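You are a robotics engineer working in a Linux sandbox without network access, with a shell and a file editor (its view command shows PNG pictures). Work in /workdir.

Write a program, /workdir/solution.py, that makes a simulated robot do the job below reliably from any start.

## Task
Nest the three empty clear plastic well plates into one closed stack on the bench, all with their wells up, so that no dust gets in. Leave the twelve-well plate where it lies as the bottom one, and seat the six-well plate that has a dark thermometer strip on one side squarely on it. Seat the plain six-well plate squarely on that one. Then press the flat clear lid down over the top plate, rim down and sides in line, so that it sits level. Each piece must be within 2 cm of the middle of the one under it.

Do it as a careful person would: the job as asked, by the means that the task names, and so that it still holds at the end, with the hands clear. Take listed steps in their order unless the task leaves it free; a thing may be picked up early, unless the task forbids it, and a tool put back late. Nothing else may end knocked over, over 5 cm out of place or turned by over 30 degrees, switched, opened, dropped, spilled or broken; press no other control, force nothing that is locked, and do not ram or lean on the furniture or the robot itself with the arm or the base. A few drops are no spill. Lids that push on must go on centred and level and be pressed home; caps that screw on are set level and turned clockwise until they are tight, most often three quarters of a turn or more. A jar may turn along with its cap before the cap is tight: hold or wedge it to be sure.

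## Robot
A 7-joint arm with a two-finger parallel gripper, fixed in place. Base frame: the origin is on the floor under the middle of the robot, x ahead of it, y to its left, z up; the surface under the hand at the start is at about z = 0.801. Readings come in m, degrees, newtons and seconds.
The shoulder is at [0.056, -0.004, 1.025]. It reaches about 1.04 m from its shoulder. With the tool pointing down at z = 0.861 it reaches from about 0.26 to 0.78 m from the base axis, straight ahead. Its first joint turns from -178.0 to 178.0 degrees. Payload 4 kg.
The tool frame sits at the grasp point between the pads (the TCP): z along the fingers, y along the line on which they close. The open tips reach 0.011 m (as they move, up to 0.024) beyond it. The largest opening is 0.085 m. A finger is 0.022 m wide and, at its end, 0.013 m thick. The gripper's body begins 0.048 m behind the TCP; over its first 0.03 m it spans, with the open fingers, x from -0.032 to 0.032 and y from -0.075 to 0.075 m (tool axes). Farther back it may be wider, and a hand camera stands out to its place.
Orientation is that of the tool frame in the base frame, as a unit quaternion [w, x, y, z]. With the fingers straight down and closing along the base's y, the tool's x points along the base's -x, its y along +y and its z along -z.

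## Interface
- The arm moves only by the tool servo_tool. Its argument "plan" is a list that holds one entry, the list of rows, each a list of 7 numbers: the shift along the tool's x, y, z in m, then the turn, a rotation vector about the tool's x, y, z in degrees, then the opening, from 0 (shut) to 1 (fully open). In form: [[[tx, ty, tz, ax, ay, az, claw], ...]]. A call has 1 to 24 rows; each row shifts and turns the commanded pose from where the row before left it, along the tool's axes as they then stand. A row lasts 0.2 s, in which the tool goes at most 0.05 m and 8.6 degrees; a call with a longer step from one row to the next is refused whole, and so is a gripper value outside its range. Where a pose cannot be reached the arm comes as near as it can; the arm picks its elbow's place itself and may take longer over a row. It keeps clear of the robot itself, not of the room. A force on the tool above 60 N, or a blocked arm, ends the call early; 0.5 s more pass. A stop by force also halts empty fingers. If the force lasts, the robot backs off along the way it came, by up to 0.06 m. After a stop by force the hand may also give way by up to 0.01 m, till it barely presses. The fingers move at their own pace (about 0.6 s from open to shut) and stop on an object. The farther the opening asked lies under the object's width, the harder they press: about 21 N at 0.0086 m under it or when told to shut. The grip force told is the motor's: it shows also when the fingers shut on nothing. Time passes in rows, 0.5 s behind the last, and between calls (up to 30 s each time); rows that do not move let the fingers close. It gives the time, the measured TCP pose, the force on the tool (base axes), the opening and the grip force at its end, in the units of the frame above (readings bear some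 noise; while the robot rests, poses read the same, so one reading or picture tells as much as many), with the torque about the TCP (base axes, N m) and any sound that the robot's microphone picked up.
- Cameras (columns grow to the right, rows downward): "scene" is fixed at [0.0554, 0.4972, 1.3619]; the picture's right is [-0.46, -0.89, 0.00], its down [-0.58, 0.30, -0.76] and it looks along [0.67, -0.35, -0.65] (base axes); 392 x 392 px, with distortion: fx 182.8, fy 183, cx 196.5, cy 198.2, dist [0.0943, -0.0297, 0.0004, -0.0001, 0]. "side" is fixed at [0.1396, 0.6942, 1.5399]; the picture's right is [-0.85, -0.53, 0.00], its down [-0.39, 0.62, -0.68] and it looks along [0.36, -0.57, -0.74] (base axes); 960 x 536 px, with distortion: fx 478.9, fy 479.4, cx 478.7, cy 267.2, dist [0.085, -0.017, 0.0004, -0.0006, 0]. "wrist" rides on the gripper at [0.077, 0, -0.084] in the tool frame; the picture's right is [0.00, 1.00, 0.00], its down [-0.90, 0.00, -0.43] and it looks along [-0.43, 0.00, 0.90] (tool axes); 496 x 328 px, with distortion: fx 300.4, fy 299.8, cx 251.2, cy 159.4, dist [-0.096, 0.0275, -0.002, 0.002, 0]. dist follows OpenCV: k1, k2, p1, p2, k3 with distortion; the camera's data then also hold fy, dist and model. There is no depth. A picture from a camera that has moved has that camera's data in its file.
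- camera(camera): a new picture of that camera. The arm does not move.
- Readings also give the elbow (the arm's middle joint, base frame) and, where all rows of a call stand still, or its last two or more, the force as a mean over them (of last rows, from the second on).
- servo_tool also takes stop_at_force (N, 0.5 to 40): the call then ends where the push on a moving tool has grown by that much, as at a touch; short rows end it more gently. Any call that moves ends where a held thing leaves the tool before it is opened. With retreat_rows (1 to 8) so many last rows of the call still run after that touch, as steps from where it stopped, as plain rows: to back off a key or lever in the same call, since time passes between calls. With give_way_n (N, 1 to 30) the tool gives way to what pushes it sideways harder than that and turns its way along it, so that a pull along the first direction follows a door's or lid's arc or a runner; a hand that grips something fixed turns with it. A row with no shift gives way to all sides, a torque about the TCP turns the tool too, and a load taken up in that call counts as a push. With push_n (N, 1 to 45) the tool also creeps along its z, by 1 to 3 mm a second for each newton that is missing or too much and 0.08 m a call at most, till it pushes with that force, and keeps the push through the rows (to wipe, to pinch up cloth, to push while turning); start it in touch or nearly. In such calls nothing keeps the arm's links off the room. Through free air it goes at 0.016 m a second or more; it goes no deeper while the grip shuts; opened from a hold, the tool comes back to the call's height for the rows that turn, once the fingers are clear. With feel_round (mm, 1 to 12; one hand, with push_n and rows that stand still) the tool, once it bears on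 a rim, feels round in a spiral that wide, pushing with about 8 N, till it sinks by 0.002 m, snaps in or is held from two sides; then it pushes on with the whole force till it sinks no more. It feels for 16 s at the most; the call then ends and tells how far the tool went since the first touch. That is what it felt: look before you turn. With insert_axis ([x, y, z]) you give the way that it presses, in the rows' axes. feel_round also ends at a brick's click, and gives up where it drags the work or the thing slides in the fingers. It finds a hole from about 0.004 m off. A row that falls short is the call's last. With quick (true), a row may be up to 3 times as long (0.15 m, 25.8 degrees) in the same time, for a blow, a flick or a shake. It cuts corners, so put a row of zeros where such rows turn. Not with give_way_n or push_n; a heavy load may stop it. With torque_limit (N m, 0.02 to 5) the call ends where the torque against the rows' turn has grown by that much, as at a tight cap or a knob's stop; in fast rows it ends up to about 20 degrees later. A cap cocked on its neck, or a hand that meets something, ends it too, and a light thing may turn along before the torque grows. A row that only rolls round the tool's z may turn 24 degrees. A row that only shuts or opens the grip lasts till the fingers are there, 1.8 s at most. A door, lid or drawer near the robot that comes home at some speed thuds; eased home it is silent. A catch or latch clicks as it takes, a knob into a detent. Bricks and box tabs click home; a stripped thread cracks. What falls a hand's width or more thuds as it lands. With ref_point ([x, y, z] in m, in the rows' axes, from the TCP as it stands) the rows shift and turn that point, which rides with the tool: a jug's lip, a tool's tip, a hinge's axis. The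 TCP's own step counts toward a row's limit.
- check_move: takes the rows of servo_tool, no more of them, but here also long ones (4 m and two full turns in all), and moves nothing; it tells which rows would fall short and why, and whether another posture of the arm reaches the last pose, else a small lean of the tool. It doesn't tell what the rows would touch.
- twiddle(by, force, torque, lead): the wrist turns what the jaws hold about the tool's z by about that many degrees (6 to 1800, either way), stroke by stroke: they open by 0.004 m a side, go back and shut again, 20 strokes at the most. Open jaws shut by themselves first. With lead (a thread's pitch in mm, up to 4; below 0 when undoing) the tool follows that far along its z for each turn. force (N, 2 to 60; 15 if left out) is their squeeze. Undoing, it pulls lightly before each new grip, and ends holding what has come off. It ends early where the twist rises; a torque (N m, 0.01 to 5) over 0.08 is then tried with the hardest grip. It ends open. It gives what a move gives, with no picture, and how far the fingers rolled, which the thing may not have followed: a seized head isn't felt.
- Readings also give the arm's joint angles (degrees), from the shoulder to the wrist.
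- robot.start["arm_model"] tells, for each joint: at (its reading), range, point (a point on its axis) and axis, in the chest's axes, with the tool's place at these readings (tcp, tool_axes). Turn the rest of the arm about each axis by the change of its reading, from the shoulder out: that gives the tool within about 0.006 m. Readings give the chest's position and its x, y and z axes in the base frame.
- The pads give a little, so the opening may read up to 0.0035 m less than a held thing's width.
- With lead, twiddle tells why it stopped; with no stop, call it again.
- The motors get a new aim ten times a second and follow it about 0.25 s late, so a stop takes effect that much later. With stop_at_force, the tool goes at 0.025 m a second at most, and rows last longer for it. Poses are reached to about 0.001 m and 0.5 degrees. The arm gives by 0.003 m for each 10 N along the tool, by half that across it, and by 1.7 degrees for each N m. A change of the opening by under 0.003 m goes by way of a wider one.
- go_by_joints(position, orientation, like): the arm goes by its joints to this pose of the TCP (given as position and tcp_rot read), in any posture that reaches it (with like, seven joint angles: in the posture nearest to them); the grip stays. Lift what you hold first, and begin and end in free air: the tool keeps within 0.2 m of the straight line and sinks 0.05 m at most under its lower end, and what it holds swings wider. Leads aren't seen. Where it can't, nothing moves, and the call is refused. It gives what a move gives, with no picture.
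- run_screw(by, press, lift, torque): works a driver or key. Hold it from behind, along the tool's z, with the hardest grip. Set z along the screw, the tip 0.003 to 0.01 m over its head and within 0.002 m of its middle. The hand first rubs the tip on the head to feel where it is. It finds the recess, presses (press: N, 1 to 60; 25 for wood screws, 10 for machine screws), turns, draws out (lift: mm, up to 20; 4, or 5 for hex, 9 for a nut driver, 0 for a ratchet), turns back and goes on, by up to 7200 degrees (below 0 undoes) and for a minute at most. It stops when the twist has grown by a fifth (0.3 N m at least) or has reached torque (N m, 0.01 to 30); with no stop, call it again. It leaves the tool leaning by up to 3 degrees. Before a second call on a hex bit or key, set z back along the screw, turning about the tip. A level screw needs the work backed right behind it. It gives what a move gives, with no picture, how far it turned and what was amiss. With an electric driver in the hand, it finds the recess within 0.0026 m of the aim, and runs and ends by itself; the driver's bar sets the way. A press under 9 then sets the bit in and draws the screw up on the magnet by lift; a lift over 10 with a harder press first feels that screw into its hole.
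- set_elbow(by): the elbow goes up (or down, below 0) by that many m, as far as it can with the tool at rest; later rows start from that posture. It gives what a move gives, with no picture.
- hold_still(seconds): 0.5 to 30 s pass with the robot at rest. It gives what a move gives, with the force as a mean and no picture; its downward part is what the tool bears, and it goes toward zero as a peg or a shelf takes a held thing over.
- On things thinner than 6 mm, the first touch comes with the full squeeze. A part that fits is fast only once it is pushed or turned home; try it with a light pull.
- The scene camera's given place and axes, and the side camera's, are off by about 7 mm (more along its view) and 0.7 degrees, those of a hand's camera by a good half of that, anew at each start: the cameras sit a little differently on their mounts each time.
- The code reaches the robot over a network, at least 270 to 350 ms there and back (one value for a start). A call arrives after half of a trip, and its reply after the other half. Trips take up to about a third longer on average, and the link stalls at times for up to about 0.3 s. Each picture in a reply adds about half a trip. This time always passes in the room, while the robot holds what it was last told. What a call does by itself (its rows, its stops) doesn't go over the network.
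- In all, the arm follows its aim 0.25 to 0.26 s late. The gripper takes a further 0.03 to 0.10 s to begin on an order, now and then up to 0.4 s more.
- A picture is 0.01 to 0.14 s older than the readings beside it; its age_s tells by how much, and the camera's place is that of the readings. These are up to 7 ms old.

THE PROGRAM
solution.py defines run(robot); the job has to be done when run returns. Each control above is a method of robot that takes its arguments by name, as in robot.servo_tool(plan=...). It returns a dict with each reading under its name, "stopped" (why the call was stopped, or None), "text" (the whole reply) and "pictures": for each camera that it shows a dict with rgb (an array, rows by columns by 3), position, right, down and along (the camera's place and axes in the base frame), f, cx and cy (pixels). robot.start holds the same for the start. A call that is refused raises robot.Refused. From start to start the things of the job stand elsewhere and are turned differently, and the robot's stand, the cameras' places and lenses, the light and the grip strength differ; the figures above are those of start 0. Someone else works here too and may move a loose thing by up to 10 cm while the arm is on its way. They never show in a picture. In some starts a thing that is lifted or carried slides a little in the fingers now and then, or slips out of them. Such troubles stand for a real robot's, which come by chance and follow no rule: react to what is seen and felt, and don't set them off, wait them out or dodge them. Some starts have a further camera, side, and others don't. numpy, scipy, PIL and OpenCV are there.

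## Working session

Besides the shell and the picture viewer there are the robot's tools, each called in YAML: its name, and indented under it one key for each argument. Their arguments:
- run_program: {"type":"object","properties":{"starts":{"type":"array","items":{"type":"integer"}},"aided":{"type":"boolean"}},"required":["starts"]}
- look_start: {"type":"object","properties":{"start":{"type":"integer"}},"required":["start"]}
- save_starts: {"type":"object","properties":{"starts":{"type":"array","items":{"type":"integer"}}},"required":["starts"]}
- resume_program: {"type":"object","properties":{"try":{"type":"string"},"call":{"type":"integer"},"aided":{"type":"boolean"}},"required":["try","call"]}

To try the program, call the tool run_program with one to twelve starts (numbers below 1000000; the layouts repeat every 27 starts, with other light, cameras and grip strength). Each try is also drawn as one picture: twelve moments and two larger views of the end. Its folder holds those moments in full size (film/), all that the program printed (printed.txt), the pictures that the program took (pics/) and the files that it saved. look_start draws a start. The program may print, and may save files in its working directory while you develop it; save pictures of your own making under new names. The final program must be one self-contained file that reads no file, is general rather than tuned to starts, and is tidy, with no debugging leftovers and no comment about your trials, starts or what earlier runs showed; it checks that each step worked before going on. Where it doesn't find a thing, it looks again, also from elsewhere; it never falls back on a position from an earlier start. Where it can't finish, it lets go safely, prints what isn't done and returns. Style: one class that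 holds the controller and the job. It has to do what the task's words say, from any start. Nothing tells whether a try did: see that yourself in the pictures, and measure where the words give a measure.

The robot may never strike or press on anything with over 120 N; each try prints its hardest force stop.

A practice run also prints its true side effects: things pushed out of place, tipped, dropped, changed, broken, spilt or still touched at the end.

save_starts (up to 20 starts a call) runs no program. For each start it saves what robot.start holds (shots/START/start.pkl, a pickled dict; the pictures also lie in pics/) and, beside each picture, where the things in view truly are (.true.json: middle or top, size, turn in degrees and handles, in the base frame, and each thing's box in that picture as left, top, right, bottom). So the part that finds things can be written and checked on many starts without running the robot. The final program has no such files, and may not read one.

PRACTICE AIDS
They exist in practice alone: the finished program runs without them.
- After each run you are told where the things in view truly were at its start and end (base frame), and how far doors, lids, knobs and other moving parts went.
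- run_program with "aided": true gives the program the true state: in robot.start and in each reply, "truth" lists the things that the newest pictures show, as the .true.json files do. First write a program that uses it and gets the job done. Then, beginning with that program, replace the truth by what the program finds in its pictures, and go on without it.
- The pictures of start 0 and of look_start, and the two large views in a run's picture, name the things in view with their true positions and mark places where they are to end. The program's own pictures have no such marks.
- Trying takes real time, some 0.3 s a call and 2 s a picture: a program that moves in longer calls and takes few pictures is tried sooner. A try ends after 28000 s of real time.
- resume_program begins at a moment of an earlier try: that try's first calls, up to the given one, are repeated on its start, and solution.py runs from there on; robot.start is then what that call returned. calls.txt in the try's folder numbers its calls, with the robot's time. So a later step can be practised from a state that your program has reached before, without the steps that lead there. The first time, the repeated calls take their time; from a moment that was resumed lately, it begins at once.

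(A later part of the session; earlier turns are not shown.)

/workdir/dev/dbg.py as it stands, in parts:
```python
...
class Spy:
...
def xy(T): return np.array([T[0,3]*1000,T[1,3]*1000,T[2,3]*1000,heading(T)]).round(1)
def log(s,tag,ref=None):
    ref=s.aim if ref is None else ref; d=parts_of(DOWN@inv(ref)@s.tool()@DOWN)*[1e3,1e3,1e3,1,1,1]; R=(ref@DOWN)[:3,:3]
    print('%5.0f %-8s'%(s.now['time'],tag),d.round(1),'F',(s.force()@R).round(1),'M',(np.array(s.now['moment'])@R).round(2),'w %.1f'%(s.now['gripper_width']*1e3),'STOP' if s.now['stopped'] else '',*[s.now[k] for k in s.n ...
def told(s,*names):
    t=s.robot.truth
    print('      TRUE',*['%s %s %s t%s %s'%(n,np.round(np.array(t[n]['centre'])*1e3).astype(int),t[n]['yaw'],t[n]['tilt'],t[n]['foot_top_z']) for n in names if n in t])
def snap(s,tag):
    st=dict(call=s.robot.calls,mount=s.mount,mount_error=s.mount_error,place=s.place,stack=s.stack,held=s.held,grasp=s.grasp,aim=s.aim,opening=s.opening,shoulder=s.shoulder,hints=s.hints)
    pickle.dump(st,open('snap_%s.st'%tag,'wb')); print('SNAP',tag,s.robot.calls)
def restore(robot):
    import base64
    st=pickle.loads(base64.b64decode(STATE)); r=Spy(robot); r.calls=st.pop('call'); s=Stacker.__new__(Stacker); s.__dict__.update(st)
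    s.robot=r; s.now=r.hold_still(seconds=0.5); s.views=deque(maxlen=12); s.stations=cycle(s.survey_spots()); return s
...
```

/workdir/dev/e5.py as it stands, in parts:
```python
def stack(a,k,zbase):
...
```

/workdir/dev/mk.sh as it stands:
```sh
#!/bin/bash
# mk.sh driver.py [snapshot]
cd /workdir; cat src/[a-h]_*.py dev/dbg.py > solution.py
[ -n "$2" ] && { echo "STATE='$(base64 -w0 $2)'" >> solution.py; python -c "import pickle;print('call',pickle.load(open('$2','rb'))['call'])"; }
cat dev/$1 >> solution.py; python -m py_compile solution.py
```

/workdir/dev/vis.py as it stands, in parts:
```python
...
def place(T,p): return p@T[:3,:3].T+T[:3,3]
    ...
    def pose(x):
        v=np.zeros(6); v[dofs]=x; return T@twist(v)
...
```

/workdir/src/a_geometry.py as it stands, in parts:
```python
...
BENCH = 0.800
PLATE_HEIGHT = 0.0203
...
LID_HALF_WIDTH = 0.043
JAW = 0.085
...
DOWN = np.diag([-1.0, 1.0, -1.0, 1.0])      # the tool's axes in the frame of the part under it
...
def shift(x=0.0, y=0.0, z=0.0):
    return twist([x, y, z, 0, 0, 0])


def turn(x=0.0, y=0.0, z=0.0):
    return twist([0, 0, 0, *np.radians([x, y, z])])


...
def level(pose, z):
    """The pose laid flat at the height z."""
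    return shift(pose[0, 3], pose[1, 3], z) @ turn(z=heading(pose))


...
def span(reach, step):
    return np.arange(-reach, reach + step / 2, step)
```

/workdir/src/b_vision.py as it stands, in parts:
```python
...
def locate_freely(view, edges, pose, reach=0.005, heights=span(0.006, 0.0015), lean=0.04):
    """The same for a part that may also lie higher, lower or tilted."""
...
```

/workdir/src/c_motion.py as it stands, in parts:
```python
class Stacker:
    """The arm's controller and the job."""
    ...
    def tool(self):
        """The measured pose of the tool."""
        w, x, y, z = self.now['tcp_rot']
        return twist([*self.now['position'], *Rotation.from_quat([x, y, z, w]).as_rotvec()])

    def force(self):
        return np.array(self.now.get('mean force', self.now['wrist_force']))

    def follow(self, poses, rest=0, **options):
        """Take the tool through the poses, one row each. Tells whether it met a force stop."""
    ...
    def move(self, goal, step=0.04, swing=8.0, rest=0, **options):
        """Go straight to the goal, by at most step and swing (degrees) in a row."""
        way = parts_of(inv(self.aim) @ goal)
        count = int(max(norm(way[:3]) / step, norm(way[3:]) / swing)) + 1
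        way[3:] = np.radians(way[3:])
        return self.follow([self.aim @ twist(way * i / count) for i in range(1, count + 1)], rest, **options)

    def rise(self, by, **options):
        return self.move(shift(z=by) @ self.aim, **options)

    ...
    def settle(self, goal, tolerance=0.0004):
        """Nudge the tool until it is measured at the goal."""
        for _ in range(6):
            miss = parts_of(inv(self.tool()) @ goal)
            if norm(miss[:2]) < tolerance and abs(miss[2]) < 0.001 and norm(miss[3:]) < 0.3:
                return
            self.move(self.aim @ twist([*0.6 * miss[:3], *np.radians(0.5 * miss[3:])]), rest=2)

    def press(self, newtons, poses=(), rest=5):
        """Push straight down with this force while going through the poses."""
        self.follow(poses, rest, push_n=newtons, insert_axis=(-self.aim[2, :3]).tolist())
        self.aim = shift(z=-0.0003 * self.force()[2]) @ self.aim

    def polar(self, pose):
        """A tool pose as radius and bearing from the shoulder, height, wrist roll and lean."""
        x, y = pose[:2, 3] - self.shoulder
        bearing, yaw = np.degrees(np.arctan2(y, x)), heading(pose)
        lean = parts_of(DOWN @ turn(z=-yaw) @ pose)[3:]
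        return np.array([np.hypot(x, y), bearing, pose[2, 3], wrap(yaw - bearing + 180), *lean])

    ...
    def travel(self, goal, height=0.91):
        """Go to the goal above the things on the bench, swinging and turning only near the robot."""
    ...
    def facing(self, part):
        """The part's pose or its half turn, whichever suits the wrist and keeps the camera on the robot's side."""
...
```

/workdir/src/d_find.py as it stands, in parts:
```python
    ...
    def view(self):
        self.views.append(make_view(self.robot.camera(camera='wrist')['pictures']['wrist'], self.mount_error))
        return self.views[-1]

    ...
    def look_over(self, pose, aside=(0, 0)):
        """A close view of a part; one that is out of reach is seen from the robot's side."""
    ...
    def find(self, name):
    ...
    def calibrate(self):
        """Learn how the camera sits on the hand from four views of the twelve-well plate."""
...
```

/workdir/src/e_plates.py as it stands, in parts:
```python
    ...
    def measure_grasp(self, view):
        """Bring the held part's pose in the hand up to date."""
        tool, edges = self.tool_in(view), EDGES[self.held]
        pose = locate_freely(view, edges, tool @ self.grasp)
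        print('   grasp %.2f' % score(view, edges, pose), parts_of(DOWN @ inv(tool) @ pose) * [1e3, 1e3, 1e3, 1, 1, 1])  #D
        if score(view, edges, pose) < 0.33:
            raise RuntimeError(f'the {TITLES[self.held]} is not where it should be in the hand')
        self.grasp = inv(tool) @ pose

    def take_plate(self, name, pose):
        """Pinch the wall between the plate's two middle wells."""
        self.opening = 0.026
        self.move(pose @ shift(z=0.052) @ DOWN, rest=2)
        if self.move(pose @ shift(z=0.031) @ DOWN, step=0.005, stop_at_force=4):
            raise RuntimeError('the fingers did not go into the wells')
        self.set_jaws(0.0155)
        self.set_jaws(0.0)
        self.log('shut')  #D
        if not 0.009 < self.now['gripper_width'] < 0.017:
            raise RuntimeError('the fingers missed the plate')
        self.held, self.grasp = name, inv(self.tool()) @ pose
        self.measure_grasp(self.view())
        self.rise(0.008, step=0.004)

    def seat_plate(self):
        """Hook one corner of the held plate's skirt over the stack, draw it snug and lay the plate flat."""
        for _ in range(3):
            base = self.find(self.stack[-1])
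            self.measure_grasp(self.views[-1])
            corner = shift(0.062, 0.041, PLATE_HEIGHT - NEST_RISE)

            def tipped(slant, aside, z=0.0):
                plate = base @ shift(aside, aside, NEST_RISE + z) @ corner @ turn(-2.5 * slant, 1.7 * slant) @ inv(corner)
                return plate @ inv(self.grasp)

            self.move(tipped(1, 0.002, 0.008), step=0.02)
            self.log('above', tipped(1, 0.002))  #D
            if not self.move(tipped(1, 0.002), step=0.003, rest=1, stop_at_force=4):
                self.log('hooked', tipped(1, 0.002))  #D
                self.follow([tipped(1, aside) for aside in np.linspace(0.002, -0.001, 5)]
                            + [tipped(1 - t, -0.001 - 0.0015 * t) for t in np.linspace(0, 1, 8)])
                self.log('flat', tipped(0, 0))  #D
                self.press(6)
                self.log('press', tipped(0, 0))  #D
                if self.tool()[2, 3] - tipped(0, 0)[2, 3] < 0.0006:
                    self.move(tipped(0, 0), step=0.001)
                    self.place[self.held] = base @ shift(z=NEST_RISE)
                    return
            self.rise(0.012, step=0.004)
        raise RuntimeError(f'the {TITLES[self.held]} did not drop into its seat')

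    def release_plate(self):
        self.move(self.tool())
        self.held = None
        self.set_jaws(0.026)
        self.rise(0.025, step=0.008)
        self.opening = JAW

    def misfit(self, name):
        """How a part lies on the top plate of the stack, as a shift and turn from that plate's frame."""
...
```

View /workdir/v/a.png

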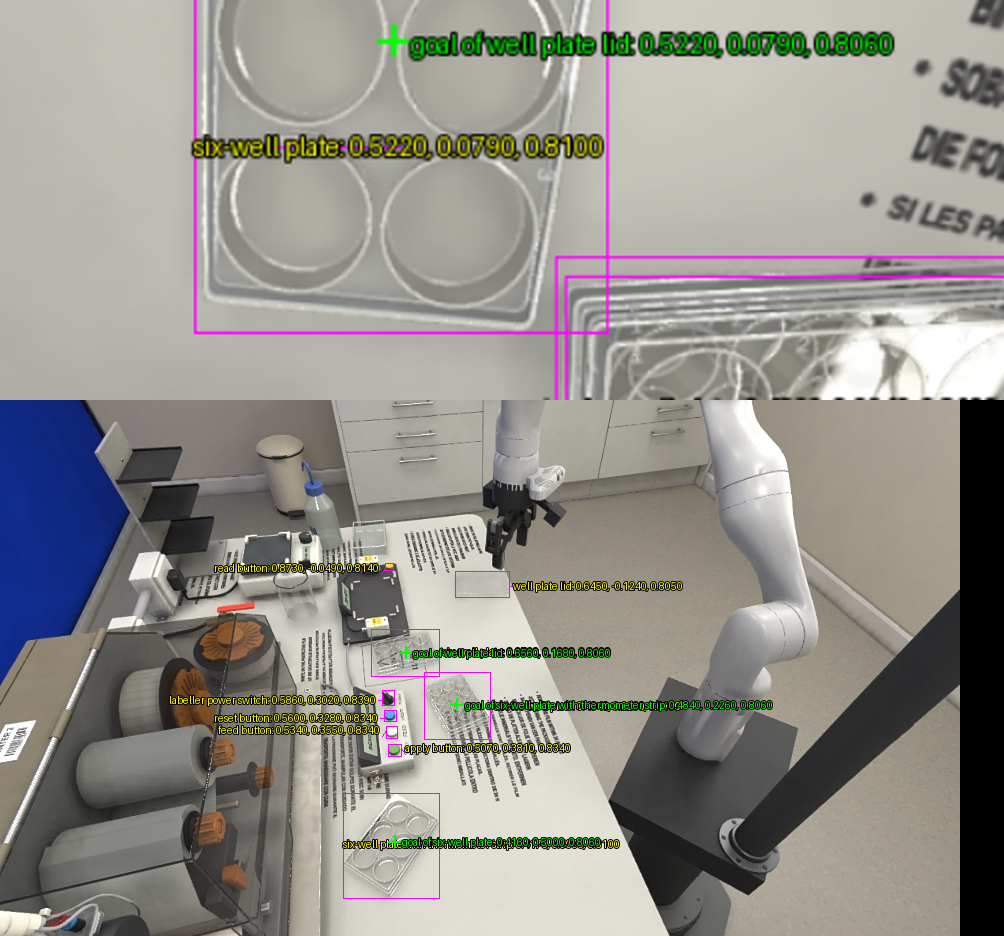

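```bash
cd /workdir; cat > src/f_lid.py <<'E'
    def take_lid(self, pose):
        """The lid is a hair wider than the open jaws: ease them down over its long sides until they clasp it."""
        self.opening = JAW
        self.move(pose @ shift(z=0.026) @ DOWN, rest=2)
        self.settle(pose @ shift(z=0.022) @ DOWN)
        self.log('over', pose @ DOWN)  #D
        while self.tool()[2, 3] > pose[2, 3] + 0.0155:
            if self.force()[2] > 35:
                raise RuntimeError('the fingers did not go over the lid')
            self.rise(-0.001, rest=2)
            self.log('down', pose @ DOWN)  #D
        self.held, self.grasp = 'lid', inv(self.tool()) @ pose
        self.move(shift(z=0.008) @ self.tool(), step=0.004, rest=2)
        self.measure_grasp(self.view())

    def lay_lid(self):
        """Rest the lid on the stack, jutting out at one corner, and roll the jaws until they are free of it."""
        top = self.find(self.stack[-1])
        self.measure_grasp(self.views[-1])
        if abs(self.polar(top @ shift(y=0.14) @ DOWN)[0] - 0.4) > abs(self.polar(top @ shift(y=-0.14) @ DOWN)[0] - 0.4):
            top, self.grasp = top @ turn(z=180), self.grasp @ turn(z=180)
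        self.place[self.stack[-1]] = top
        lid = top @ shift(0.003, 0.013, PLATE_HEIGHT)
        upright, hinge = lid @ inv(self.grasp), lid @ shift(0, -LID_HALF_WIDTH, 0.007)
        self.move(shift(z=0.005) @ upright, step=0.02, rest=2)
        self.settle(shift(z=0.003) @ upright, 0.0007)
        self.log('above', upright)  #D
        self.rise(-0.005, step=0.002, rest=2)
        self.log('on', upright)  #D
        self.held, rest = None, self.aim
        for angles in np.arange(1, 27).reshape(-1, 2):  #D
            self.follow([hinge @ shift(y=-0.002 * a / 26) @ turn(x=-a) @ inv(hinge) @ rest for a in angles], rest=1)  #D
            self.log('roll %d' % angles[-1])  #D
            if angles[-1] % 4 == 2: self.view(); self.told('lid', 'plain')  #D
        self.move(self.aim @ shift(z=-0.012), step=0.003, rest=1)
        self.log('out')  #D
        self.view(); self.told('lid', 'plain')  #D
        self.move(top @ shift(y=0.012) @ inv(top) @ self.aim, step=0.004)
        self.rise(0.05)
        self.view(); self.told('lid', 'plain')  #D

    def square_lid(self, top, x, y):
        """With shut fingertips, push one side of the lid (x or y is 1 or -1) flush with the plate under it."""
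        def beside(gap, z):
            return top @ shift(x * (0.075 + gap), y * (0.056 + gap), z) @ inv(top) @ upright
        upright = self.facing(top) @ DOWN
        self.opening = 0.0
        self.travel(beside(0.022, 0.065), height=0)
        if self.move(beside(0.022, 0.033), step=0.005, stop_at_force=4):
            raise RuntimeError('the fingers met something beside the stack')
        self.move(beside(0.004, 0.033), step=0.004)
        self.move(beside(-0.002, 0.033), step=0.001, rest=1)
        self.log('pushed')  #D
        self.move(beside(0.006, 0.033))
        self.move(beside(0.006, 0.065))

    def press_lid(self, top):
        """Press on the middle of the lid; gives how high its top then stands above the plate's."""
        self.opening = 0.0
        self.travel(self.facing(top) @ shift(z=0.065) @ DOWN, height=0)
        self.rise(-0.025, step=0.002, stop_at_force=3)
        self.log('touch', top @ DOWN)  #D
        self.press(15)
        self.log('press', top @ DOWN)  #D
        height = self.tool()[2, 3] - top[2, 3] - PLATE_HEIGHT - 0.0242
        self.rise(0.025)
        return height

E
python - <<'E'
p='/workdir/src/e_plates.py'; s=open(p).read()
s=s.replace("pose = locate_freely(view, edges, tool @ self.grasp)","pose = locate_freely(view, edges, tool @ self.grasp, heights=span(0.009, 0.0015) - 0.004)")
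s=s.replace('''        self.move(pose @ shift(z=0.052) @ DOWN, rest=2)
''','''        self.move(pose @ shift(z=0.054) @ DOWN, rest=2)
        self.settle(pose @ shift(z=0.052) @ DOWN, 0.001)
''')
s=s.replace("tipped(1, 0.002, 0.008), step=0.02)","tipped(1, 0.003, 0.008), step=0.02, rest=2)\n            self.settle(tipped(1, 0.003, 0.006), 0.001)")
s=s.replace("if not self.move(tipped(1, 0.002), step=0.003, rest=1, stop_at_force=4):","start = self.aim @ inv(tipped(1, 0.003, 0.006))\n            if not self.move(start @ tipped(1, 0.003), step=0.003, rest=1, stop_at_force=4):")
s=s.replace("[tipped(1, aside) for aside in np.linspace(0.002, -0.001, 5)]","[start @ tipped(1, aside) for aside in np.linspace(0.003, -0.001, 5)]").replace("+ [tipped(1 - t,","+ [start @ tipped(1 - t,").replace("tipped(1, 0.002))  #D","tipped(1, 0.003))  #D")
open(p,'w').write(s)
E
cat > dev/g3.py <<'E'
def run(robot):
    s=restore(robot)
    s.take_lid(s.place['lid']); s.snap('lidheld'); s.lay_lid(); s.snap('laid'); top=s.place['plain']
    for d in ((0,1),(1,0)):
        s.square_lid(top,*d); s.view(); s.told('lid','plain')
    print(s.press_lid(top)); s.opening=JAW; s.look_over(top); s.told('lid','plain')
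E
dev/mk.sh g3.py runs/019_start1/snap_lid.st
```

```text
call 85
```

resume_program:
  try: "runs/019_start1"
  call: 85
  aided: true

```text
start 1: the program crashed; ended at 157 s after 2 calls; force stops 0; side effects: none; picture: runs/020_start1/film.png
truly, at the start (base frame, m): six-well plate with thermometer strip middle [0.431, 0.394, 0.81], turned 161.0 degrees; twelve-well plate middle [0.204, 0.239, 0.81], turned 7.0 degrees; six-well plate middle [0.609, 0.132, 0.81], turned 122.0 degrees; well plate lid middle [0.479, -0.009, 0.805], turned -88.0 degrees
truly, at the end (base frame, m): six-well plate with thermometer strip middle [0.204, 0.238, 0.828], turned -173.0 degrees; twelve-well plate middle [0.204, 0.238, 0.81], turned 7.0 degrees; six-well plate middle [0.204, 0.237, 0.848], turned -173.0 degrees; well plate lid middle [0.479, -0.009, 0.805], turned -88.0 degrees; labeller power switch middle [0.586, 0.231, 0.839], turned to 60.0 degrees (shut 0.0, open 60.0); reset button middle [0.56, 0.258, 0.834], slid to -0.0 (shut 0.0, open 0.004); feed button middle [0.533, 0.284, 0.834], slid to -0.0 (shut 0.0, open 0.004); apply button middle [0.507, 0.311, 0.834], slid to -0.0 (shut 0.0, open 0.004)
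truly, parts that move: apply button slides from 0 (shut) to 4 (open) mm: -0 at the start, -0 to -0 on the way, -0 at the end; feed button slides from 0 (shut) to 4 (open) mm: -0 at the start, -0 to -0 on the way, -0 at the end; reset button slides from 0 (shut) to 4 (open) mm: -0 at the start, -0 to -0 on the way, -0 at the end; print head lever turns from 0 (shut) to 85 (open) degrees: -0 at the start, -0 to -0 on the way, -0 at the end; labeller power switch turns from 0 (shut) to 60 (open) degrees: 60 at the start, 60 to 60 on the way, 60 at the end; printer cover turns from 0 (shut) to 165 (open) degrees: -0 at the start, -0 to -0 on the way, -0 at the end; ribbon take-up knob turns from 0 (shut) to 360 (open) degrees: 0 at the start, 0 to 0 on the way, 0 at the end; ribbon supply knob turns from 0 (shut) to 360 (open) degrees: 0 at the start, 0 to 0 on the way, 0 at the end
SHORT [  0.08  -0.06   0.     1.46  -3.5  -30.36] time: 156.8
position: [0.4133, 0.0703, 0.8226]
tcp_rot: [0.013, 0.48, 0.877, -0.03]
wrist_force: [0.0, 0.5, 0.5]
mean force: [0.32, 0.29, -0.51]
moment: [0.04, 0.01, 0.03]
gripper_width: 0.0853
gripper_force: 0.1
joint angles: [1.7, 29.3, -16.7, 119.0, 20.0, 35.7, 89.6]
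elbow: [0.2648, 0.0005, 1.3926]
joints allow a turn about the tool's z of: [350.0, -130.0]
chest position: [0.0, 0.0001, 1.0246]
chest axes: [[1.0, 0.0, 0.0], [0.0, 1.0, 0.0], [0.0, 0.0, 1.0]]
Traceback (most recent call last):
  File "solution.py", line 871, in run
    s.take_lid(s.place['lid']); s.snap('lidheld'); s.lay_lid(); s.snap('laid'); top=s.place['plain']
    ~~~~~~~~~~^^^^^^^^^^^^^^^^
  File "solution.py", line 764, in take_lid
    self.move(pose @ shift(z=0.026) @ DOWN, rest=2)
    ~~~~~~~~~^^^^^^^^^^^^^^^^^^^^^^^^^^^^^^^^^^^^^^
  File "solution.py", line 461, in move
    return self.follow([self.aim @ twist(way * i / count) for i in range(1, count + 1)], rest, **options)
           ~~~~~~~~~~~^^^^^^^^^^^^^^^^^^^^^^^^^^^^^^^^^^^^^^^^^^^^^^^^^^^^^^^^^^^^^^^^^^^^^^^^^^^^^^^^^^^
  File "solution.py", line 453, in follow
    raise RuntimeError('the arm fell short of a pose')
RuntimeError: the arm fell short of a pose
```

```bash
cd /workdir; cat > dev/g2.py <<'E'
def run(robot):
    r=Spy(robot); s=Stacker(r)
    s.calibrate()
    for name in ('strip','plain'):
        for attempt in range(4):
            try:
                pose=s.find(name); s.take_plate(name,pose); s.seat_plate(); s.release_plate(); s.misfit(name); s.stack.append(name); s.told(*s.stack); break
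            except RuntimeError as e:
                print('ERR',s.now['time'],e,xy(s.tool()),s.now['gripper_width']); s.view(); s.told(name); s.place[name]=level(s.tool()@s.grasp,BENCH); s.held=None; s.opening=JAW; s.rise(0.03)
    s.snap('three')
    s.find('lid'); s.told('lid'); s.snap('lid')
    s.take_lid(s.place['lid']); s.snap('lidheld'); s.lay_lid(); s.snap('laid'); top=s.place['plain']
    for d in ((0,1),(1,0)):
        s.square_lid(top,*d); s.view(); s.told('lid','plain')
    print(s.press_lid(top)); s.opening=JAW; s.look_over(top); s.told('lid','plain')
E
dev/mk.sh g2.py
```

```text
(no output)
```

run_program:
  starts: [2]
  aided: true

```text
start 2: the program crashed; ended at 248 s after 137 calls; force stops 0; side effects: none; picture: runs/021_start2/film.png
truly, at the start (base frame, m): six-well plate with thermometer strip middle [0.483, 0.509, 0.81], turned -61.0 degrees; twelve-well plate middle [0.494, 0.078, 0.81], turned -171.0 degrees; six-well plate middle [0.666, 0.139, 0.81], turned 46.0 degrees; well plate lid middle [0.687, -0.174, 0.805], turned -109.0 degrees; apply button middle [0.542, 0.346, 0.834], slid to -0.0 (shut 0.0, open 0.004); feed button middle [0.569, 0.319, 0.834], slid to -0.0 (shut 0.0, open 0.004); print head lever middle [0.5, 0.631, 0.994], turned to -0.0 degrees (shut 0.0, open 85.0); reset button middle [0.595, 0.293, 0.834], slid to -0.0 (shut 0.0, open 0.004); printer cover middle [0.644, 0.521, 1.012], turned to -0.0 degrees (shut 0.0, open 165.0); labeller power switch middle [0.621, 0.267, 0.839], turned to 60.0 degrees (shut 0.0, open 60.0); ribbon take-up knob middle [0.573, 0.661, 1.053], turned to 0.0 degrees (shut 0.0, open 360.0); ribbon supply knob middle [0.64, 0.597, 1.054], turned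 to 0.0 degrees (shut 0.0, open 360.0); print head middle [0.561, 0.678, 0.961], slid to -0.0 (shut 0.0, open 0.01)
truly, at the end (base frame, m): six-well plate with thermometer strip middle [0.498, 0.086, 0.828], turned 9.0 degrees; twelve-well plate middle [0.498, 0.086, 0.81], turned -171.0 degrees; six-well plate middle [0.498, 0.086, 0.846], turned -171.0 degrees; well plate lid middle [0.689, -0.176, 0.805], turned -109.0 degrees; labeller power switch middle [0.621, 0.267, 0.839], turned to 60.0 degrees (shut 0.0, open 60.0); reset button middle [0.595, 0.293, 0.834], slid to -0.0 (shut 0.0, open 0.004); feed button middle [0.569, 0.319, 0.834], slid to -0.0 (shut 0.0, open 0.004); apply button middle [0.542, 0.346, 0.834], slid to -0.0 (shut 0.0, open 0.004)
truly, parts that move: apply button slides from 0 (shut) to 4 (open) mm: -0 at the start, -0 to -0 on the way, -0 at the end; feed button slides from 0 (shut) to 4 (open) mm: -0 at the start, -0 to -0 on the way, -0 at the end; print head lever turns from 0 (shut) to 85 (open) degrees: -0 at the start, -0 to -0 on the way, -0 at the end; reset button slides from 0 (shut) to 4 (open) mm: -0 at the start, -0 to -0 on the way, -0 at the end; printer cover turns from 0 (shut) to 165 (open) degrees: -0 at the start, -0 to -0 on the way, -0 at the end; labeller power switch turns from 0 (shut) to 60 (open) degrees: 60 at the start, 60 to 60 on the way, 60 at the end; ribbon take-up knob turns from 0 (shut) to 360 (open) degrees: 0 at the start, 0 to 0 on the way, 0 at the end; ribbon supply knob turns from 0 (shut) to 360 (open) degrees: 0 at the start, 0 to 0 on the way, 0 at the end
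218 down     [-0.7 -0.8 17.5 -0.9 -0.1 -0. ] F [0.2 1.9 8.5] M [-0.19  0.02 -0.02] w 85.5 
  219 down     [-0.7 -0.8 17.4 -0.9 -0.1 -0. ] F [0.1 1.8 8.4] M [-0.2  -0.01  0.02] w 85.5 
  220 down     [-0.7 -1.  17.3 -0.8  0.1 -0. ] F [-0.6  2.7 10. ] M [-0.16  0.01  0.03] w 85.5 
  222 down     [-0.6 -1.2 17.2 -0.8  0.1 -0. ] F [-0.9  3.3 11.1] M [-0.16  0.03 -0.01] w 85.5 
  223 down     [-0.7 -1.6 17.2 -0.9  0.1 -0.2] F [-0.3  4.2 12.5] M [-0.2   0.02 -0.02] w 85.5 
  224 down     [-0.7 -1.7 17.1 -1.   0.2 -0.2] F [-0.6  3.  13.4] M [-0.16  0.02 -0.04] w 85.5 
  226 down     [-0.6 -1.8 16.9 -0.9 -0.1 -0.2] F [ 0.2  2.2 14.5] M [-0.05 -0.01 -0.01] w 85.5 
  227 down     [-0.4 -1.7 16.1 -1.2  0.  -0.2] F [ 0.1  3.  15.5] M [-0.26  0.03  0.01] w 85.5 
  229 down     [-0.5 -1.9 16.  -1.3 -0.  -0.1] F [ 0.1  3.5 15.8] M [-0.28  0.   -0.02] w 85.5 
  230 down     [-0.4 -2.1 15.9 -1.4  0.  -0.1] F [ 0.2  4.3 17.1] M [-0.28  0.04  0.01] w 85.5 
  232 down     [-0.5 -2.3 15.9 -1.4  0.  -0.1] F [ 0.2  5.  19. ] M [-0.26 -0.    0.02] w 85.5 
  233 down     [-0.4 -2.6 15.9 -1.4  0.  -0. ] F [-0.3  4.4 18.7] M [-0.28  0.02  0.01] w 85.5 
  234 down     [-0.4 -2.8 15.8 -1.7 -0.  -0.1] F [-0.3  5.5 20.8] M [-0.31  0.01 -0.  ] w 86.3 
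  236 down     [-0.3 -3.  15.8 -1.7 -0.  -0.1] F [-0.2  6.1 22.5] M [-0.34 -0.02  0.01] w 86.3 
  237 down     [-0.6 -2.8 15.6 -1.7 -0.  -0.1] F [-0.   5.7 22.1] M [-0.32 -0.01  0.02] w 86.3 
  239 down     [-0.6 -3.2 15.4 -1.9 -0.1 -0.1] F [-0.3  7.5 24.9] M [-0.35  0.   -0.02] w 86.3 
   grasp 0.59 [  1.78   0.95 -22.83   1.47  -0.1    0.13]
SNAP lidheld 135
   inspect plain [('0.56', array([496.5,  85.2, 836. ,   9.4]))]
   grasp 0.05 [ -2.94  -2.99 -31.22   4.17  -4.65  -2.36]
Traceback (most recent call last):
  File "solution.py", line 879, in run
    s.take_lid(s.place['lid']); s.snap('lidheld'); s.lay_lid(); s.snap('laid'); top=s.place['plain']
                                                   ~~~~~~~~~^^
  File "solution.py", line 779, in lay_lid
    self.measure_grasp(self.views[-1])
    ~~~~~~~~~~~~~~~~~~^^^^^^^^^^^^^^^^
  File "solution.py", line 697, in measure_grasp
    raise RuntimeError(f'the {TITLES[self.held]} is not where it should be in the hand')
RuntimeError: the lid is not where it should be in the hand
```

```bash
cd /workdir; grep -v hints runs/021_start2/printed.txt | cut -c1-150 | sed -n '1,56p'
```

```text
   elbow 24.2 [29.5, 30.2, 28.6, 101.5, -17.5, 52.6, 16.0]
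   inspect twelve [('0.76', array([489. ,  76.5, 800. ,   9.4]))]
   elbow 36.7 [30.8, 20.1, 25.6, 106.5, -10.3, 55.4, -95.0]
   cal [-1.51 -2.26 -0.92] [0.49 0.32 0.01] [0.73 0.64 0.7  0.77]
   inspect strip [('0.67', array([482.8, 509. , 800. , 118.8]))]
   strip [0.  0.4] [0.75 1.52]
   strip [0.  0.4] [0.75 1.69]
   strip [0.   0.37] [1.55 2.53]
   63 shut     [ 0.5  0.2 -0.7 -0.2  0.  -0.1] F [ 0.3 -0.   0.1] M [-0.02 -0.01  0.01] w 12.3 
   grasp 0.76 [ -1.04  -0.05 -30.27   0.19   0.27   0.16]
   inspect twelve [('0.56', array([492.7,  77.7, 800. ,   9.5])), ('0.03', array([484.8, 158.4, 800. ,   8.8]))]
   grasp 0.74 [ -0.98   0.29 -30.29   1.78   2.16   0.07]
   74 above    [ 0.1 -0.6  6.3 -0.1 -0.1  0.1] F [ 0.2 -0.1 -0.5] M [-0.01  0.    0.01] w 12.4 
   75 hooked   [ 0.2 -0.1  0.9 -0.1 -0.1  0.1] F [ 0.5 -0.8 -0.6] M [-0.03  0.    0.02] w 12.4 
   78 flat     [-3.8 -2.5  1.8 -0.2  0.1  0.2] F [0.6 0.6 2.9] M [-0.1   0.02  0.03] w 12.4 
   80 press    [-3.3 -3.   1.   0.2  0.2  0.1] F [0.8 0.6 4.7] M [ 0.2  -0.01 -0.01] w 12.4 
   inspect twelve [('0.54', array([494.6,  81. , 800. ,   9.6])), ('0.02', array([493.3,  -1.9, 800. ,   9.6]))]
   grasp 0.72 [ -0.91   0.11 -30.31   1.01   2.02   0.17]
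   91 above    [-0.1 -0.2  5.7  0.2  0.1  0.1] F [ 0.3 -0.  -0.7] M [ 0.03  0.03 -0.04] w 12.4 
   93 hooked   [ 0.7 -0.7  0.1  0.3  0.   0.1] F [-0.1  0.3  0. ] M [ 0.03 -0.04 -0.  ] w 12.4 
   96 flat     [-2.3 -3.5  1.6  0.1  0.8  0. ] F [0.4 0.2 4.1] M [ 0.18  0.32 -0.03] w 12.4 
   98 press    [-2.3 -3.4  1.4 -0.   0.8  0. ] F [ 1.3 -0.6  5.2] M [ 0.17  0.24 -0.02] w 12.4 
   inspect twelve [('0.53', array([496.3,  84. , 800. ,   9.4]))]
   grasp 0.73 [ -0.91   0.12 -30.25   1.     2.17   0.17]
  113 above    [ 0.7  0.1  6.5  0.2 -0.2  0.3] F [ 0.1 -0.1 -0.9] M [-0.    0.   -0.01] w 12.4 
  114 hooked   [ 1.   0.4  0.1  0.2 -0.2  0.2] F [ 0.8 -0.5 -0.7] M [0. 0. 0.] w 12.4 
  118 flat     [-2.  -2.8  0.4  0.3  0.   0.3] F [-0.4 -0.4 -0.1] M [ 0.01 -0.01 -0.01] w 12.4 
  120 press    [-2.2 -2.8  0.4  0.3  0.   0.3] F [1.1 0.  4.7] M [ 0.05 -0.27  0.  ] w 12.4 
   misfit 0.51 0.69 [-0.11  0.06 18.69  0.17  0.19  0.09]
      TRUE twelve [497  85 810] -171.0 t0 [0.8, 0.82] strip [497  85 828] 9.0 t0 [0.818, 0.838]
   inspect plain [('0.82', array([665.6, 138.5, 800. ,  45.7]))]
  143 shut     [-1.2  0.5 -1.1 -0.  -0.1 -0.3] F [ 0.2 -0.1 -0.1] M [ 0.    0.   -0.01] w 13.3 
   grasp 0.82 [  1.34  -0.14 -29.62   0.1    0.27   0.15]
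   inspect strip [('0.48', array([496.2,  84.7, 818. ,   9.2]))]
   grasp 0.70 [  1.25  -0.12 -29.61   0.13   0.37   0.04]
  156 above    [-0.8 -0.4  6.3  0.1  0.   0. ] F [-0.  -0.2 -0.4] M [ 0.01 -0.03  0.03] w 13.3 
  157 hooked   [-0.6 -0.3 -0.2  0.1 -0.1  0. ] F [-0.5  0.5  0. ] M [-0.04  0.02 -0.01] w 13.3 
  161 flat     [-3.  -2.7  1.1 -0.4  0.1 -0.1] F [-0.3 -0.3 -1.1] M [ 0.03 -0.   -0.01] w 12.7 
  162 press    [-2.8 -2.9  0.4 -0.2  0.4 -0.1] F [ 0.8 -0.9  4.6] M [ 0.11  0.07 -0.01] w 12.7 
   misfit 0.40 0.67 [-0.28 -0.05 18.73  0.04  0.07  0.03]
      TRUE twelve [498  86 810] -171.0 t0 [0.8, 0.82] strip [498  86 828] 9.0 t0 [0.818, 0.838] plain [498  86 846] -171.0 t0 [0.836, 0.857]
SNAP three 93
   elbow 181.0 [-32.7, 38.9, 27.0, 69.3, -19.8, 69.3, -154.6]
   inspect lid [('0.79', array([ 685.9, -174.5,  800. ,   71.6])), ('0.05', array([ 867.4, -197.9,  800. ,  133.3])), ('0.00', array([550.4, -77.9, 80
      TRUE lid [ 687 -174  805] -109.0 t0 [0.8, 0.81]
SNAP lid 101
  203 over     [-0.  -0.1 22.3 -0.2 -0.  -0. ] F [-0.2 -0.2  0. ] M [-0.01 -0.   -0.01] w 85.3 
  205 down     [ 0.  -0.2 21.3 -0.2 -0.  -0. ] F [0.  0.5 0.1] M [ 0.03 -0.01 -0.02] w 85.3 
  206 down     [-1.   0.4 20.1 -0.2 -0.  -0. ] F [0.2 0.1 0.2] M [-0.   -0.03 -0.01] w 85.3 
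  208 down     [-1.   0.2 19.2 -0.2 -0.  -0. ] F [ 0.   0.  -0.1] M [0.   0.03 0.02] w 85.3 
  209 down     [-0.9  0.  18.7 -0.3 -0.1 -0. ] F [ 0.1 -0.2  1.3] M [-0.03  0.   -0.  ] w 85.3 
  210 down     [-0.8 -1.  18.  -0.6 -0.  -0. ] F [0.  0.5 3.2] M [-0.14  0.04 -0.03] w 85.5 
  212 down     [-0.6 -0.7 18.  -0.5  0.1 -0.2] F [-0.2 -0.   3. ] M [-0.11 -0.01  0.03] w 85.5 
  213 down     [-0.6 -0.8 17.7 -0.7 -0.  -0. ] F [0.5 0.  4.4] M [-0.17 -0.02 -0.01] w 85.5 
  215 down     [-0.6 -0.8 17.5 -0.8  0.  -0. ] F [0.6 0.3 5.6] M [-0.19 -0.01 -0.01] w 85.5 
  216 down     [-0.6 -0.8 17.5 -0.8  0.  -0. ] F [ 0.2 -0.   5.3] M [-0.22  0.   -0.01] w 85.5 
```

```bash
cd /workdir; for r in 004 005 006 007 008 009 010 011 012 013; do echo "== $r $(grep -c . runs/${r}_start12/printed.txt) lines: $(tail -3 runs/${r}_start12/solution.py | head -1 | cut -c1-80)"; done; cat dev/x.py | cut -c1-220 | head -30
```

```text
== 004 14 lines:     t=a.truth['6']; c=np.array(t['centre']); yaw=t['yaw']; ex=Rz(yaw)[:,0]; ey=R
== 005 88 lines:     t=a.truth['6']; c=np.array(t['centre']); yaw=t['yaw']; ex=Rz(yaw)[:,0]; ey=R
== 006 29 lines:     a.pic(name='L')
== 007 11 lines:     a.pic(name='L')
== 008 33 lines:     a.note(robot.hold_still(seconds=10)); a.loc('wait'); a.tr('L')
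== 009 45 lines: def run(robot):
== 010 40 lines:     a.move(np.array(a.last['position'])+[0,0,0.008],step=0.002,hold=2); a.loc('u
== 011 28 lines:     a.move(a.p+[0,0,-0.003],hold=3)
== 012 30 lines:     a.move(a.p+[0,0,-0.003],hold=3)
== 013 26 lines:     a.goto(p,yaw+45-180 if yaw+45>50 else yaw+45,z=0.88); a.grip(0.6); p[2]=0.82
np.set_printoptions(suppress=True,precision=2,linewidth=150)
class X(Arm):
    cal=np.r_[.00076,-.00132,-.00437,np.radians([-.16,.35,.06])]
    def view(s,name='v'): return make_view(s.pic(name=name))
    def look(s,k,yaw=None,h=0.875):
        for i in range(3):
            t=s.truth[k]; c=np.array(t['centre'][:2]); y=t['yaw'] if yaw is None else yaw
            az=np.degrees(np.arctan2(c[1],c[0])); y=(y-az+150)%180-150+az
            s.goto([*c,h],y,z=0.93); V=s.view(k)
            if np.linalg.norm(s.truth[k]['centre'][:2]-c)<0.004: break
        T=locate([V],s.cal,EDGES[KIND[k]],planar(*c,np.radians(y),s.truth[k]['foot_top_z'][0])); print('look',k,xyyaw(T),np.array(score(V,s.cal,EDGES[KIND[k]],T)))
        s.T=T; return T[:2,3],xyyaw(T)[2]
    def loc(s,tag):
        r=s.last; p=(np.array(r['position'])-s.T[:3,3])@s.T[:3,:3]*1000; R=s.T[:3,:3]
        rv=Rot.from_matrix(R.T@q2R(r['tcp_rot'])@DOWN).as_rotvec(degrees=True)
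        print('%-14s'%tag,'loc',p.round(1),'rot',rv.round(1),'F',(np.array(r.get('mean force',r['wrist_force']))@R).round(1),'M',(np.array(r['moment'])@R).round(2),'w %.1f g %.1f'%(r['gripper_width']*1000,r['gripper_forc
    def tr(s,k,name='v'):
        V=s.view(name); t=s.truth[k]; print('   truth',k,t['centre'],t['yaw'],'tilt',t['tilt'],t['foot_top_z']); return V
    def push(s,f,n=6,**kw):
        s.note(s.r.servo_tool(plan=[[[0,0,0,0,0,0,s.claw]]*n],push_n=f,**kw)); s.sync(); s.p[2]-=0.0003*s.last.get('mean force',s.last['wrist_force'])[2]

    def hover(s,k,z,claw,dx=0,pitch=0,tol=0.00025,yaw=None):
        for i in range(3):
            c,y=s.look(k,yaw); R=down(y,pitch); p=np.r_[c,z]+s.T[:3,0]*dx
            if claw!=s.claw: s.grip(claw)
            s.move(p+[0,0,0.0015],R,step=0.01,hold=2); s.settle(p,R,tol=tol); s.view(k)
            if np.linalg.norm(s.truth[k]['centre'][:2]-c)<0.003: return c,y
            print('MOVED'); s.move(s.p+[0,0,0.04]); s.grip(1)
    def tool(s,V): return V['T']@np.linalg.inv(MOUNT)
    def settle(s,p,R,n=6,tol=0.0003):
```

```bash
cd /workdir; grep -E "lid" runs/005_start12/printed.txt | cut -c1-170 | head -12; echo; cut -c1-130 runs/008_start12/printed.txt; echo; cut -c1-130 runs/012_start12/printed.txt | head -20;  echo; cut -c1-130 runs/013_start12/printed.txt | tail -26
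```

```text
lid mid above t 168.6 p [0.4753, -0.0086, 0.8444] F [-0.6, 0.2, 0.5] M [-0.01, -0.01, 0.01] w 0.0001 g 29.6 J [-42.5, 52.3, -70.3, 107.3, 55.7, 64.2, 158.1]  
lid mid t 172.3 p [0.4764, -0.0085, 0.8336] F [0.1, -0.2, 0.1] M [0.02, 0.01, -0.02] w 0.0001 g 29.2 J [-41.9, 53.2, -69.1, 107.9, 57.0, 63.0, 157.3] stopped in row 14: t
lid mid still t 173.7 p [0.4764, -0.0085, 0.8337] F [-0.7, -0.8, 0.7] M [0.03, 0.01, 0.0] w 0.0001 g 30.2 J [-41.9, 53.2, -69.1, 107.9, 57.0, 63.0, 157.3]  
lid ridge above t 177.7 p [0.5182, 0.0138, 0.8444] F [0.0, -0.2, -0.3] M [0.02, 0.01, 0.02] w 0.0001 g 29.8 J [-35.8, 54.5, -67.7, 99.2, 55.3, 66.7, 159.1]  
lid ridge t 181.1 p [0.5187, 0.0139, 0.8336] F [1.0, -0.2, -0.4] M [0.01, -0.02, -0.02] w 0.0001 g 27.1 J [-35.4, 55.3, -66.7, 99.7, 56.4, 65.6, 158.5] stopped in row 12:
lid ridge still t 182.5 p [0.5187, 0.0139, 0.8336] F [-0.4, 0.0, -0.3] M [-0.02, 0.04, -0.01] w 0.0001 g 29.7 J [-35.4, 55.3, -66.7, 99.7, 56.4, 65.6, 158.5]  
lid edge above t 186.1 p [0.5381, 0.0287, 0.8469] F [0.5, -0.9, 0.4] M [0.0, -0.03, 0.02] w 0.0001 g 29.9 J [-32.2, 55.4, -66.5, 94.6, 54.5, 68.4, 159.9]  
lid edge t 190.3 p [0.539, 0.0257, 0.8325] F [0.5, 0.0, 1.2] M [-0.03, 0.0, 0.01] w 0.0001 g 26.4 J [-32.1, 56.5, -65.4, 95.3, 55.7, 67.0, 159.5] stopped in row 17: the f
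lid edge still t 191.7 p [0.5391, 0.0258, 0.8325] F [0.1, -0.1, -0.6] M [0.0, 0.0, -0.02] w 0.0001 g 29.9 J [-32.1, 56.5, -65.4, 95.3, 55.8, 66.9, 159.5]  

look L [475.28  -7.92  27.62] [0.57 1.  ]
look L [475.34  -8.12  27.63] [0.59 1.  ]
above          loc [-0.8  0.1 27.6] rot [-0.1  0.1  0.2] F [ 0.2 -0.3 -0.4] M [-0.   -0.02  0.  ] w 83.0 g 0.0 
touch          loc [ 0.3 -0.4 20.2] rot [0.  0.1 0.2] F [-0.  -1.1  2.2] M [ 0.04 -0.02 -0.02] w 83.0 g 0.6 STOP row 12: the force
push           loc [ 0.4 -0.4 19.9] rot [0.1 0.1 0.2] F [-0.3 -0.3  2.8] M [0.11 0.02 0.  ] w 83.5 g 1.4 
grip 0.93      loc [ 0.4 -1.  21.1] rot [ 0.1 -0.   0.1] F [-0.4 -0.5  5.4] M [0.07 0.01 0.  ] w 80.2 g 3.1 
grip 0.89      loc [ 0.9  0.  23.1] rot [ 0.2 -0.2  0.1] F [-0.5  0.3  8.4] M [0.13 0.02 0.01] w 76.6 g 3.8 
grip 0.85      loc [ 1.   0.2 24.5] rot [-0.  -0.1  0.1] F [-0.8  1.2 12.7] M [0.01 0.03 0.03] w 73.1 g 7.0 
lift           loc [ 1.3 -0.5 25.3] rot [0.1 0.1 0. ] F [ 0.8  0.5 -0.1] M [-0.02  0.02  0.  ] w 75.5 g 0.1 STOP row 3: the held t
   truth L [0.476, -0.007, 0.805] 28.0 tilt 0 [0.8, 0.81]
open           loc [ 1.9 -0.2 25.4] rot [-0.  -0.1  0. ] F [ 0.2 -0.1  0.3] M [ 0.01 -0.03  0.02] w 85.3 g 0.0 
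   truth L [0.476, -0.007, 0.805] 28.0 tilt 0 [0.8, 0.81]
look L [475.26  -7.84  27.61] [0.56 1.  ]
above          loc [-2.1  1.8 27. ] rot [ 0.   0.  -0.1] F [ 0.2 -0.  -0.8] M [ 0.02 -0.03  0.  ] w 85.3 g 0.0 
touch          loc [ 0.1  0.8 18.5] rot [-0.1  0.  -0.1] F [-0.3 -0.2  1.2] M [-0.04  0.01 -0.01] w 85.3 g 0.2 STOP row 9: the for
push 5         loc [ 0.3  1.  17.9] rot [-0.2  0.1  0. ] F [-0.9  0.6  3.9] M [-0.03  0.01 -0.01] w 85.3 g 0.0 
push 10        loc [ 0.5  1.  17.5] rot [-0.1  0.   0. ] F [-1.7 -0.1  9.1] M [ 0.09  0.03 -0.03] w 85.7 g 0.1 
push 15        loc [ 0.6  1.  16.7] rot [-0.7 -0.1  0. ] F [-3.4  1.1 13.9] M [-0.22  0.05  0.04] w 85.8 g 0.1 
push 20        loc [ 0.6  1.1 15.9] rot [-1.2 -0.2 -0.1] F [-4.4  0.8 19.2] M [-0.53  0.06 -0.07] w 85.8 g 1.1 
push 25        loc [ 1.3  0.8 14. ] rot [-0.4 -0.3 -0.1] F [-5.1  0.2 23.5] M [-0.02  0.03  0.02] w 85.8 g 0.5 
push 30        loc [ 2.   1.1 11.6] rot [-0.1 -0.2  0. ] F [-4.9  0.5 28.1] M [0.26 0.19 0.01] w 85.8 g 0.9 
up             loc [ 2.2  1.1 11.6] rot [-0.1 -0.2  0. ] F [ 0.2 -1.2 17.5] M [0.21 0.16 0.02] w 85.8 g 0.9 
   truth L [0.477, -0.006, 0.805] 28.0 tilt 0 [0.8, 0.81]
SHORT [-0.   -0.   -0.01] [-0.2  0.2 -0. ]
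up             loc [ 0.8  1.6 13.7] rot [-0.1  0.   0. ] F [-0.1 -0.5  0. ] M [-0.    0.01 -0.02] w 85.8 g 0.9 
   truth L [0.475, -0.006, 0.807] 28.0 tilt 0 [0.802, 0.812]
wait           loc [ 0.7  1.5 13.7] rot [-0.1  0.   0. ] F [ 0. -0.  0.] M [-0.01  0.02  0.01] w 85.8 g 0.8 
   truth L [0.475, -0.006, 0.807] 28.0 tilt 0 [0.802, 0.812]
grip           loc [ 0.8  1.6 13.7] rot [-0.1  0.   0. ] F [ 0.1  0.1 -0.2] M [-0.01 -0.05 -0.01] w 85.8 g 36.4 
open           loc [ 0.8  1.6 13.6] rot [-0.1  0.   0. ] F [ 0.1 -0.  -0.5] M [-0.    0.01  0.04] w 85.8 g 0.3 
   truth L [0.475, -0.006, 0.807] 28.0 tilt 0 [0.802, 0.812]
wait           loc [ 0.8  1.6 13.6] rot [-0.1  0.   0. ] F [ 0.   0.  -0.1] M [-0.02  0.01 -0.01] w 85.8 g 0.5 
   truth L [0.475, -0.006, 0.807] 28.0 tilt 0 [0.802, 0.812]

look L [475.25  -7.88  27.61] [0.58 1.  ]
settled 5      loc [-0.4  0.1 21.7] rot [ 0.1 -0.2 -0.1] F [ 0.2  0.  -0.3] M [-0.02  0.05 -0.01] w 85.0 g 0.0 
MOVED
look L [567.21 -39.3   21.16] [0.53 1.  ]
settled 5      loc [ 0.5  0.  20.8] rot [-0.1 -0.1  0. ] F [ 0.2 -0.4 -0.1] M [-0.01 -0.01  0.03] w 85.0 g 0.1 
zero           loc [ 0.5  0.1 20.6] rot [-0.  -0.1  0. ] F [-0.1  0.  -0. ] M [ 0.    0.03 -0.03] w 85.0 g 0.0 
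       [-0.08, 0.02, -0.05]
down           loc [ 0.7  0.3 17.3] rot [-0.1 -0.1  0. ] F [-0.4 -1.   5.4] M [0.07 0.02 0.02] w 85.6 g 0.3 
down           loc [ 0.7  0.3 17.2] rot [-0.2 -0.2  0. ] F [-1.2 -1.3  7.6] M [0.06 0.06 0.  ] w 85.6 g 0.2 
down           loc [ 0.9  0.3 17.2] rot [-0.  -0.1  0. ] F [-3.1  0.5  9.6] M [0.14 0.04 0.04] w 85.6 g 1.0 
down           loc [ 1.   0.3 17.2] rot [-0.  -0.1  0. ] F [-3.2  0.7 11.8] M [0.11 0.06 0.  ] w 85.6 g 0.1 
down           loc [ 1.1  0.2 17.2] rot [-0.1 -0.3  0. ] F [-0.8  0.1 10.8] M [ 0.1   0.08 -0.01] w 85.6 g 0.7 
down           loc [ 1.1  0.2 17.1] rot [-0.1 -0.3  0. ] F [-0.4 -0.2 12.5] M [0.13 0.08 0.01] w 85.6 g 0.6 
down           loc [ 1.1  0.2 17.1] rot [-0.1 -0.3  0. ] F [-1.7  0.1 14.5] M [ 0.1   0.07 -0.04] w 85.9 g 1.0 
down           loc [ 1.1  0.2 17.1] rot [-0.1 -0.3  0. ] F [-2.3  0.5 16.2] M [ 0.14  0.08 -0.01] w 85.9 g 1.0 
down           loc [ 1.2  0.3 17.1] rot [-0.1 -0.3  0. ] F [-1.9  0.1 16.4] M [-0.03  0.08 -0.05] w 85.9 g 0.6 
down           loc [ 1.6  0.2 16. ] rot [-0.2 -0.4  0. ] F [-2.2  0.2 17.2] M [0.13 0.08 0.05] w 85.9 g 0.7 
down           loc [ 1.6  0.3 15.7] rot [-0.6 -0.3 -0.1] F [-4.3  0.6 19.8] M [-0.16  0.08 -0.02] w 85.9 g 1.2 
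down           loc [ 1.8  0.2 15.2] rot [-0.4 -0.3  0. ] F [-4.2  0.6 19.4] M [0.03 0.04 0.05] w 85.9 g 1.0 
up             loc [ 2.2 -0.1 19.7] rot [-0.  -0.1  0. ] F [-0.2  0.1 -0.4] M [-0.01  0.    0.02] w 85.9 g 0.8 

look L [475.23  -7.86  27.65] [0.54 1.  ]
settled 1      loc [-75.1   0.1  23.1] rot [-0.1  0.   0.1] F [-0.1  0.4  0.3] M [-0.01  0.03 -0.02] w 85.0 g 0.1 
o=0 down       loc [-76.2   0.8  14.1] rot [-0.1  0.1  0.1] F [-0.1  0.3 -0.7] M [ 0.02 -0.    0.  ] w 85.0 g 0.1 
  grip         loc [-76.1   0.7  14.3] rot [-0.1  0.   0.1] F [ 0.3  0.3 -0.2] M [-0.   -0.02 -0.02] w 82.5 g 0.1 
  grip         loc [-75.8   1.   14.7] rot [0.  0.  0.2] F [-0.   0.7  1.6] M [ 0.06 -0.01  0.04] w 77.4 g 1.3 
  lid now [ 0.53 -0.12  0.  ]
look L [475.38  -7.75  27.7 ] [0.6 1. ]
settled 5      loc [-74.1   0.7  22.5] rot [0.  0.  0.2] F [ 0.2  0.3 -0.2] M [ 0.04  0.   -0.02] w 85.3 g 0.1 
o=1 down       loc [-73.6   0.7  18.6] rot [0.  0.  0.2] F [ 0.2 -0.  -0.3] M [-0.   -0.02 -0.01] w 85.3 g 0.0 STOP row 6: the for
look L [475.68  -7.23  27.55] [0.6 1. ]
settled 5      loc [-72.6   0.1  22.2] rot [0.  0.  0.4] F [ 0.  -0.3  0.1] M [-0.01  0.02  0.  ] w 85.3 g 0.0 
o=2 down       loc [-72.5   0.2  18.5] rot [-0.1  0.   0.4] F [ 0.4 -1.1  0.6] M [ 0.    0.01 -0.05] w 85.3 g 0.3 STOP row 7: the 
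look L [475.7   -6.86  27.55] [0.56 1.  ]
settled 3      loc [-71.8   0.2  22.8] rot [-0.1 -0.1 -0.1] F [-0.1 -0.3 -0. ] M [0.01 0.02 0.  ] w 85.3 g 0.1 
o=3 down       loc [-72.6   0.9  19.1] rot [-0.1 -0.1 -0.1] F [-0.2 -0.1 -0.1] M [-0.03 -0.02  0.  ] w 85.3 g 0.0 STOP row 6: the 
look L [475.98  -6.67  27.52] [0.53 1.  ]
settled 5      loc [-70.7   0.   22.7] rot [0.  0.  0.1] F [-0.2 -0.  -0. ] M [-0.04  0.04 -0.02] w 85.3 g 0.1 
o=4 down       loc [-70.8  -0.4  18.9] rot [0.  0.  0.1] F [1.  0.4 1.3] M [ 0.    0.02 -0.02] w 85.3 g 0.0 STOP row 6: the force 
look L [475.85  -6.78  27.54] [0.56 1.  ]
corner         loc [-58.3 -37.6  22.8] rot [   0.5    0.  -134.8] F [ 0.7 -0.7  0.5] M [-0.03 -0.02 -0.01] w 51.1 g 0.0 
  grip         loc [-58.3 -37.8  23.1] rot [   0.5    0.  -134.8] F [-0.1 -0.1 -0. ] M [-0.01 -0.03  0.04] w 42.8 g 0.1 
  grip         loc [-58.5 -37.5  24.1] rot [   0.2    0.1 -134.8] F [-0.3  0.4  2. ] M [0.01 0.05 0.  ] w 35.6 g 0.3 
  grip         loc [-58.8 -37.7  24.7] rot [  -0.    -0.  -134.8] F [-0.6  0.4  4.8] M [-0.01 -0.    0.  ] w 28.5 g 1.1 
  grip         loc [-58.4 -37.7  25.2] rot [  -0.    -0.  -134.8] F [-1.   0.7  7.6] M [0.05 0.01 0.02] w 17.2 g 0.3 
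up             loc [-57.6 -37.3  33. ] rot [  -0.    -0.  -134.8] F [0.2 0.2 0.4] M [-0.02  0.    0.  ] w 16.8 g 0.0 
   truth L [0.482, 0.006, 0.805] 27.0 tilt 0 [0.8, 0.81]
```

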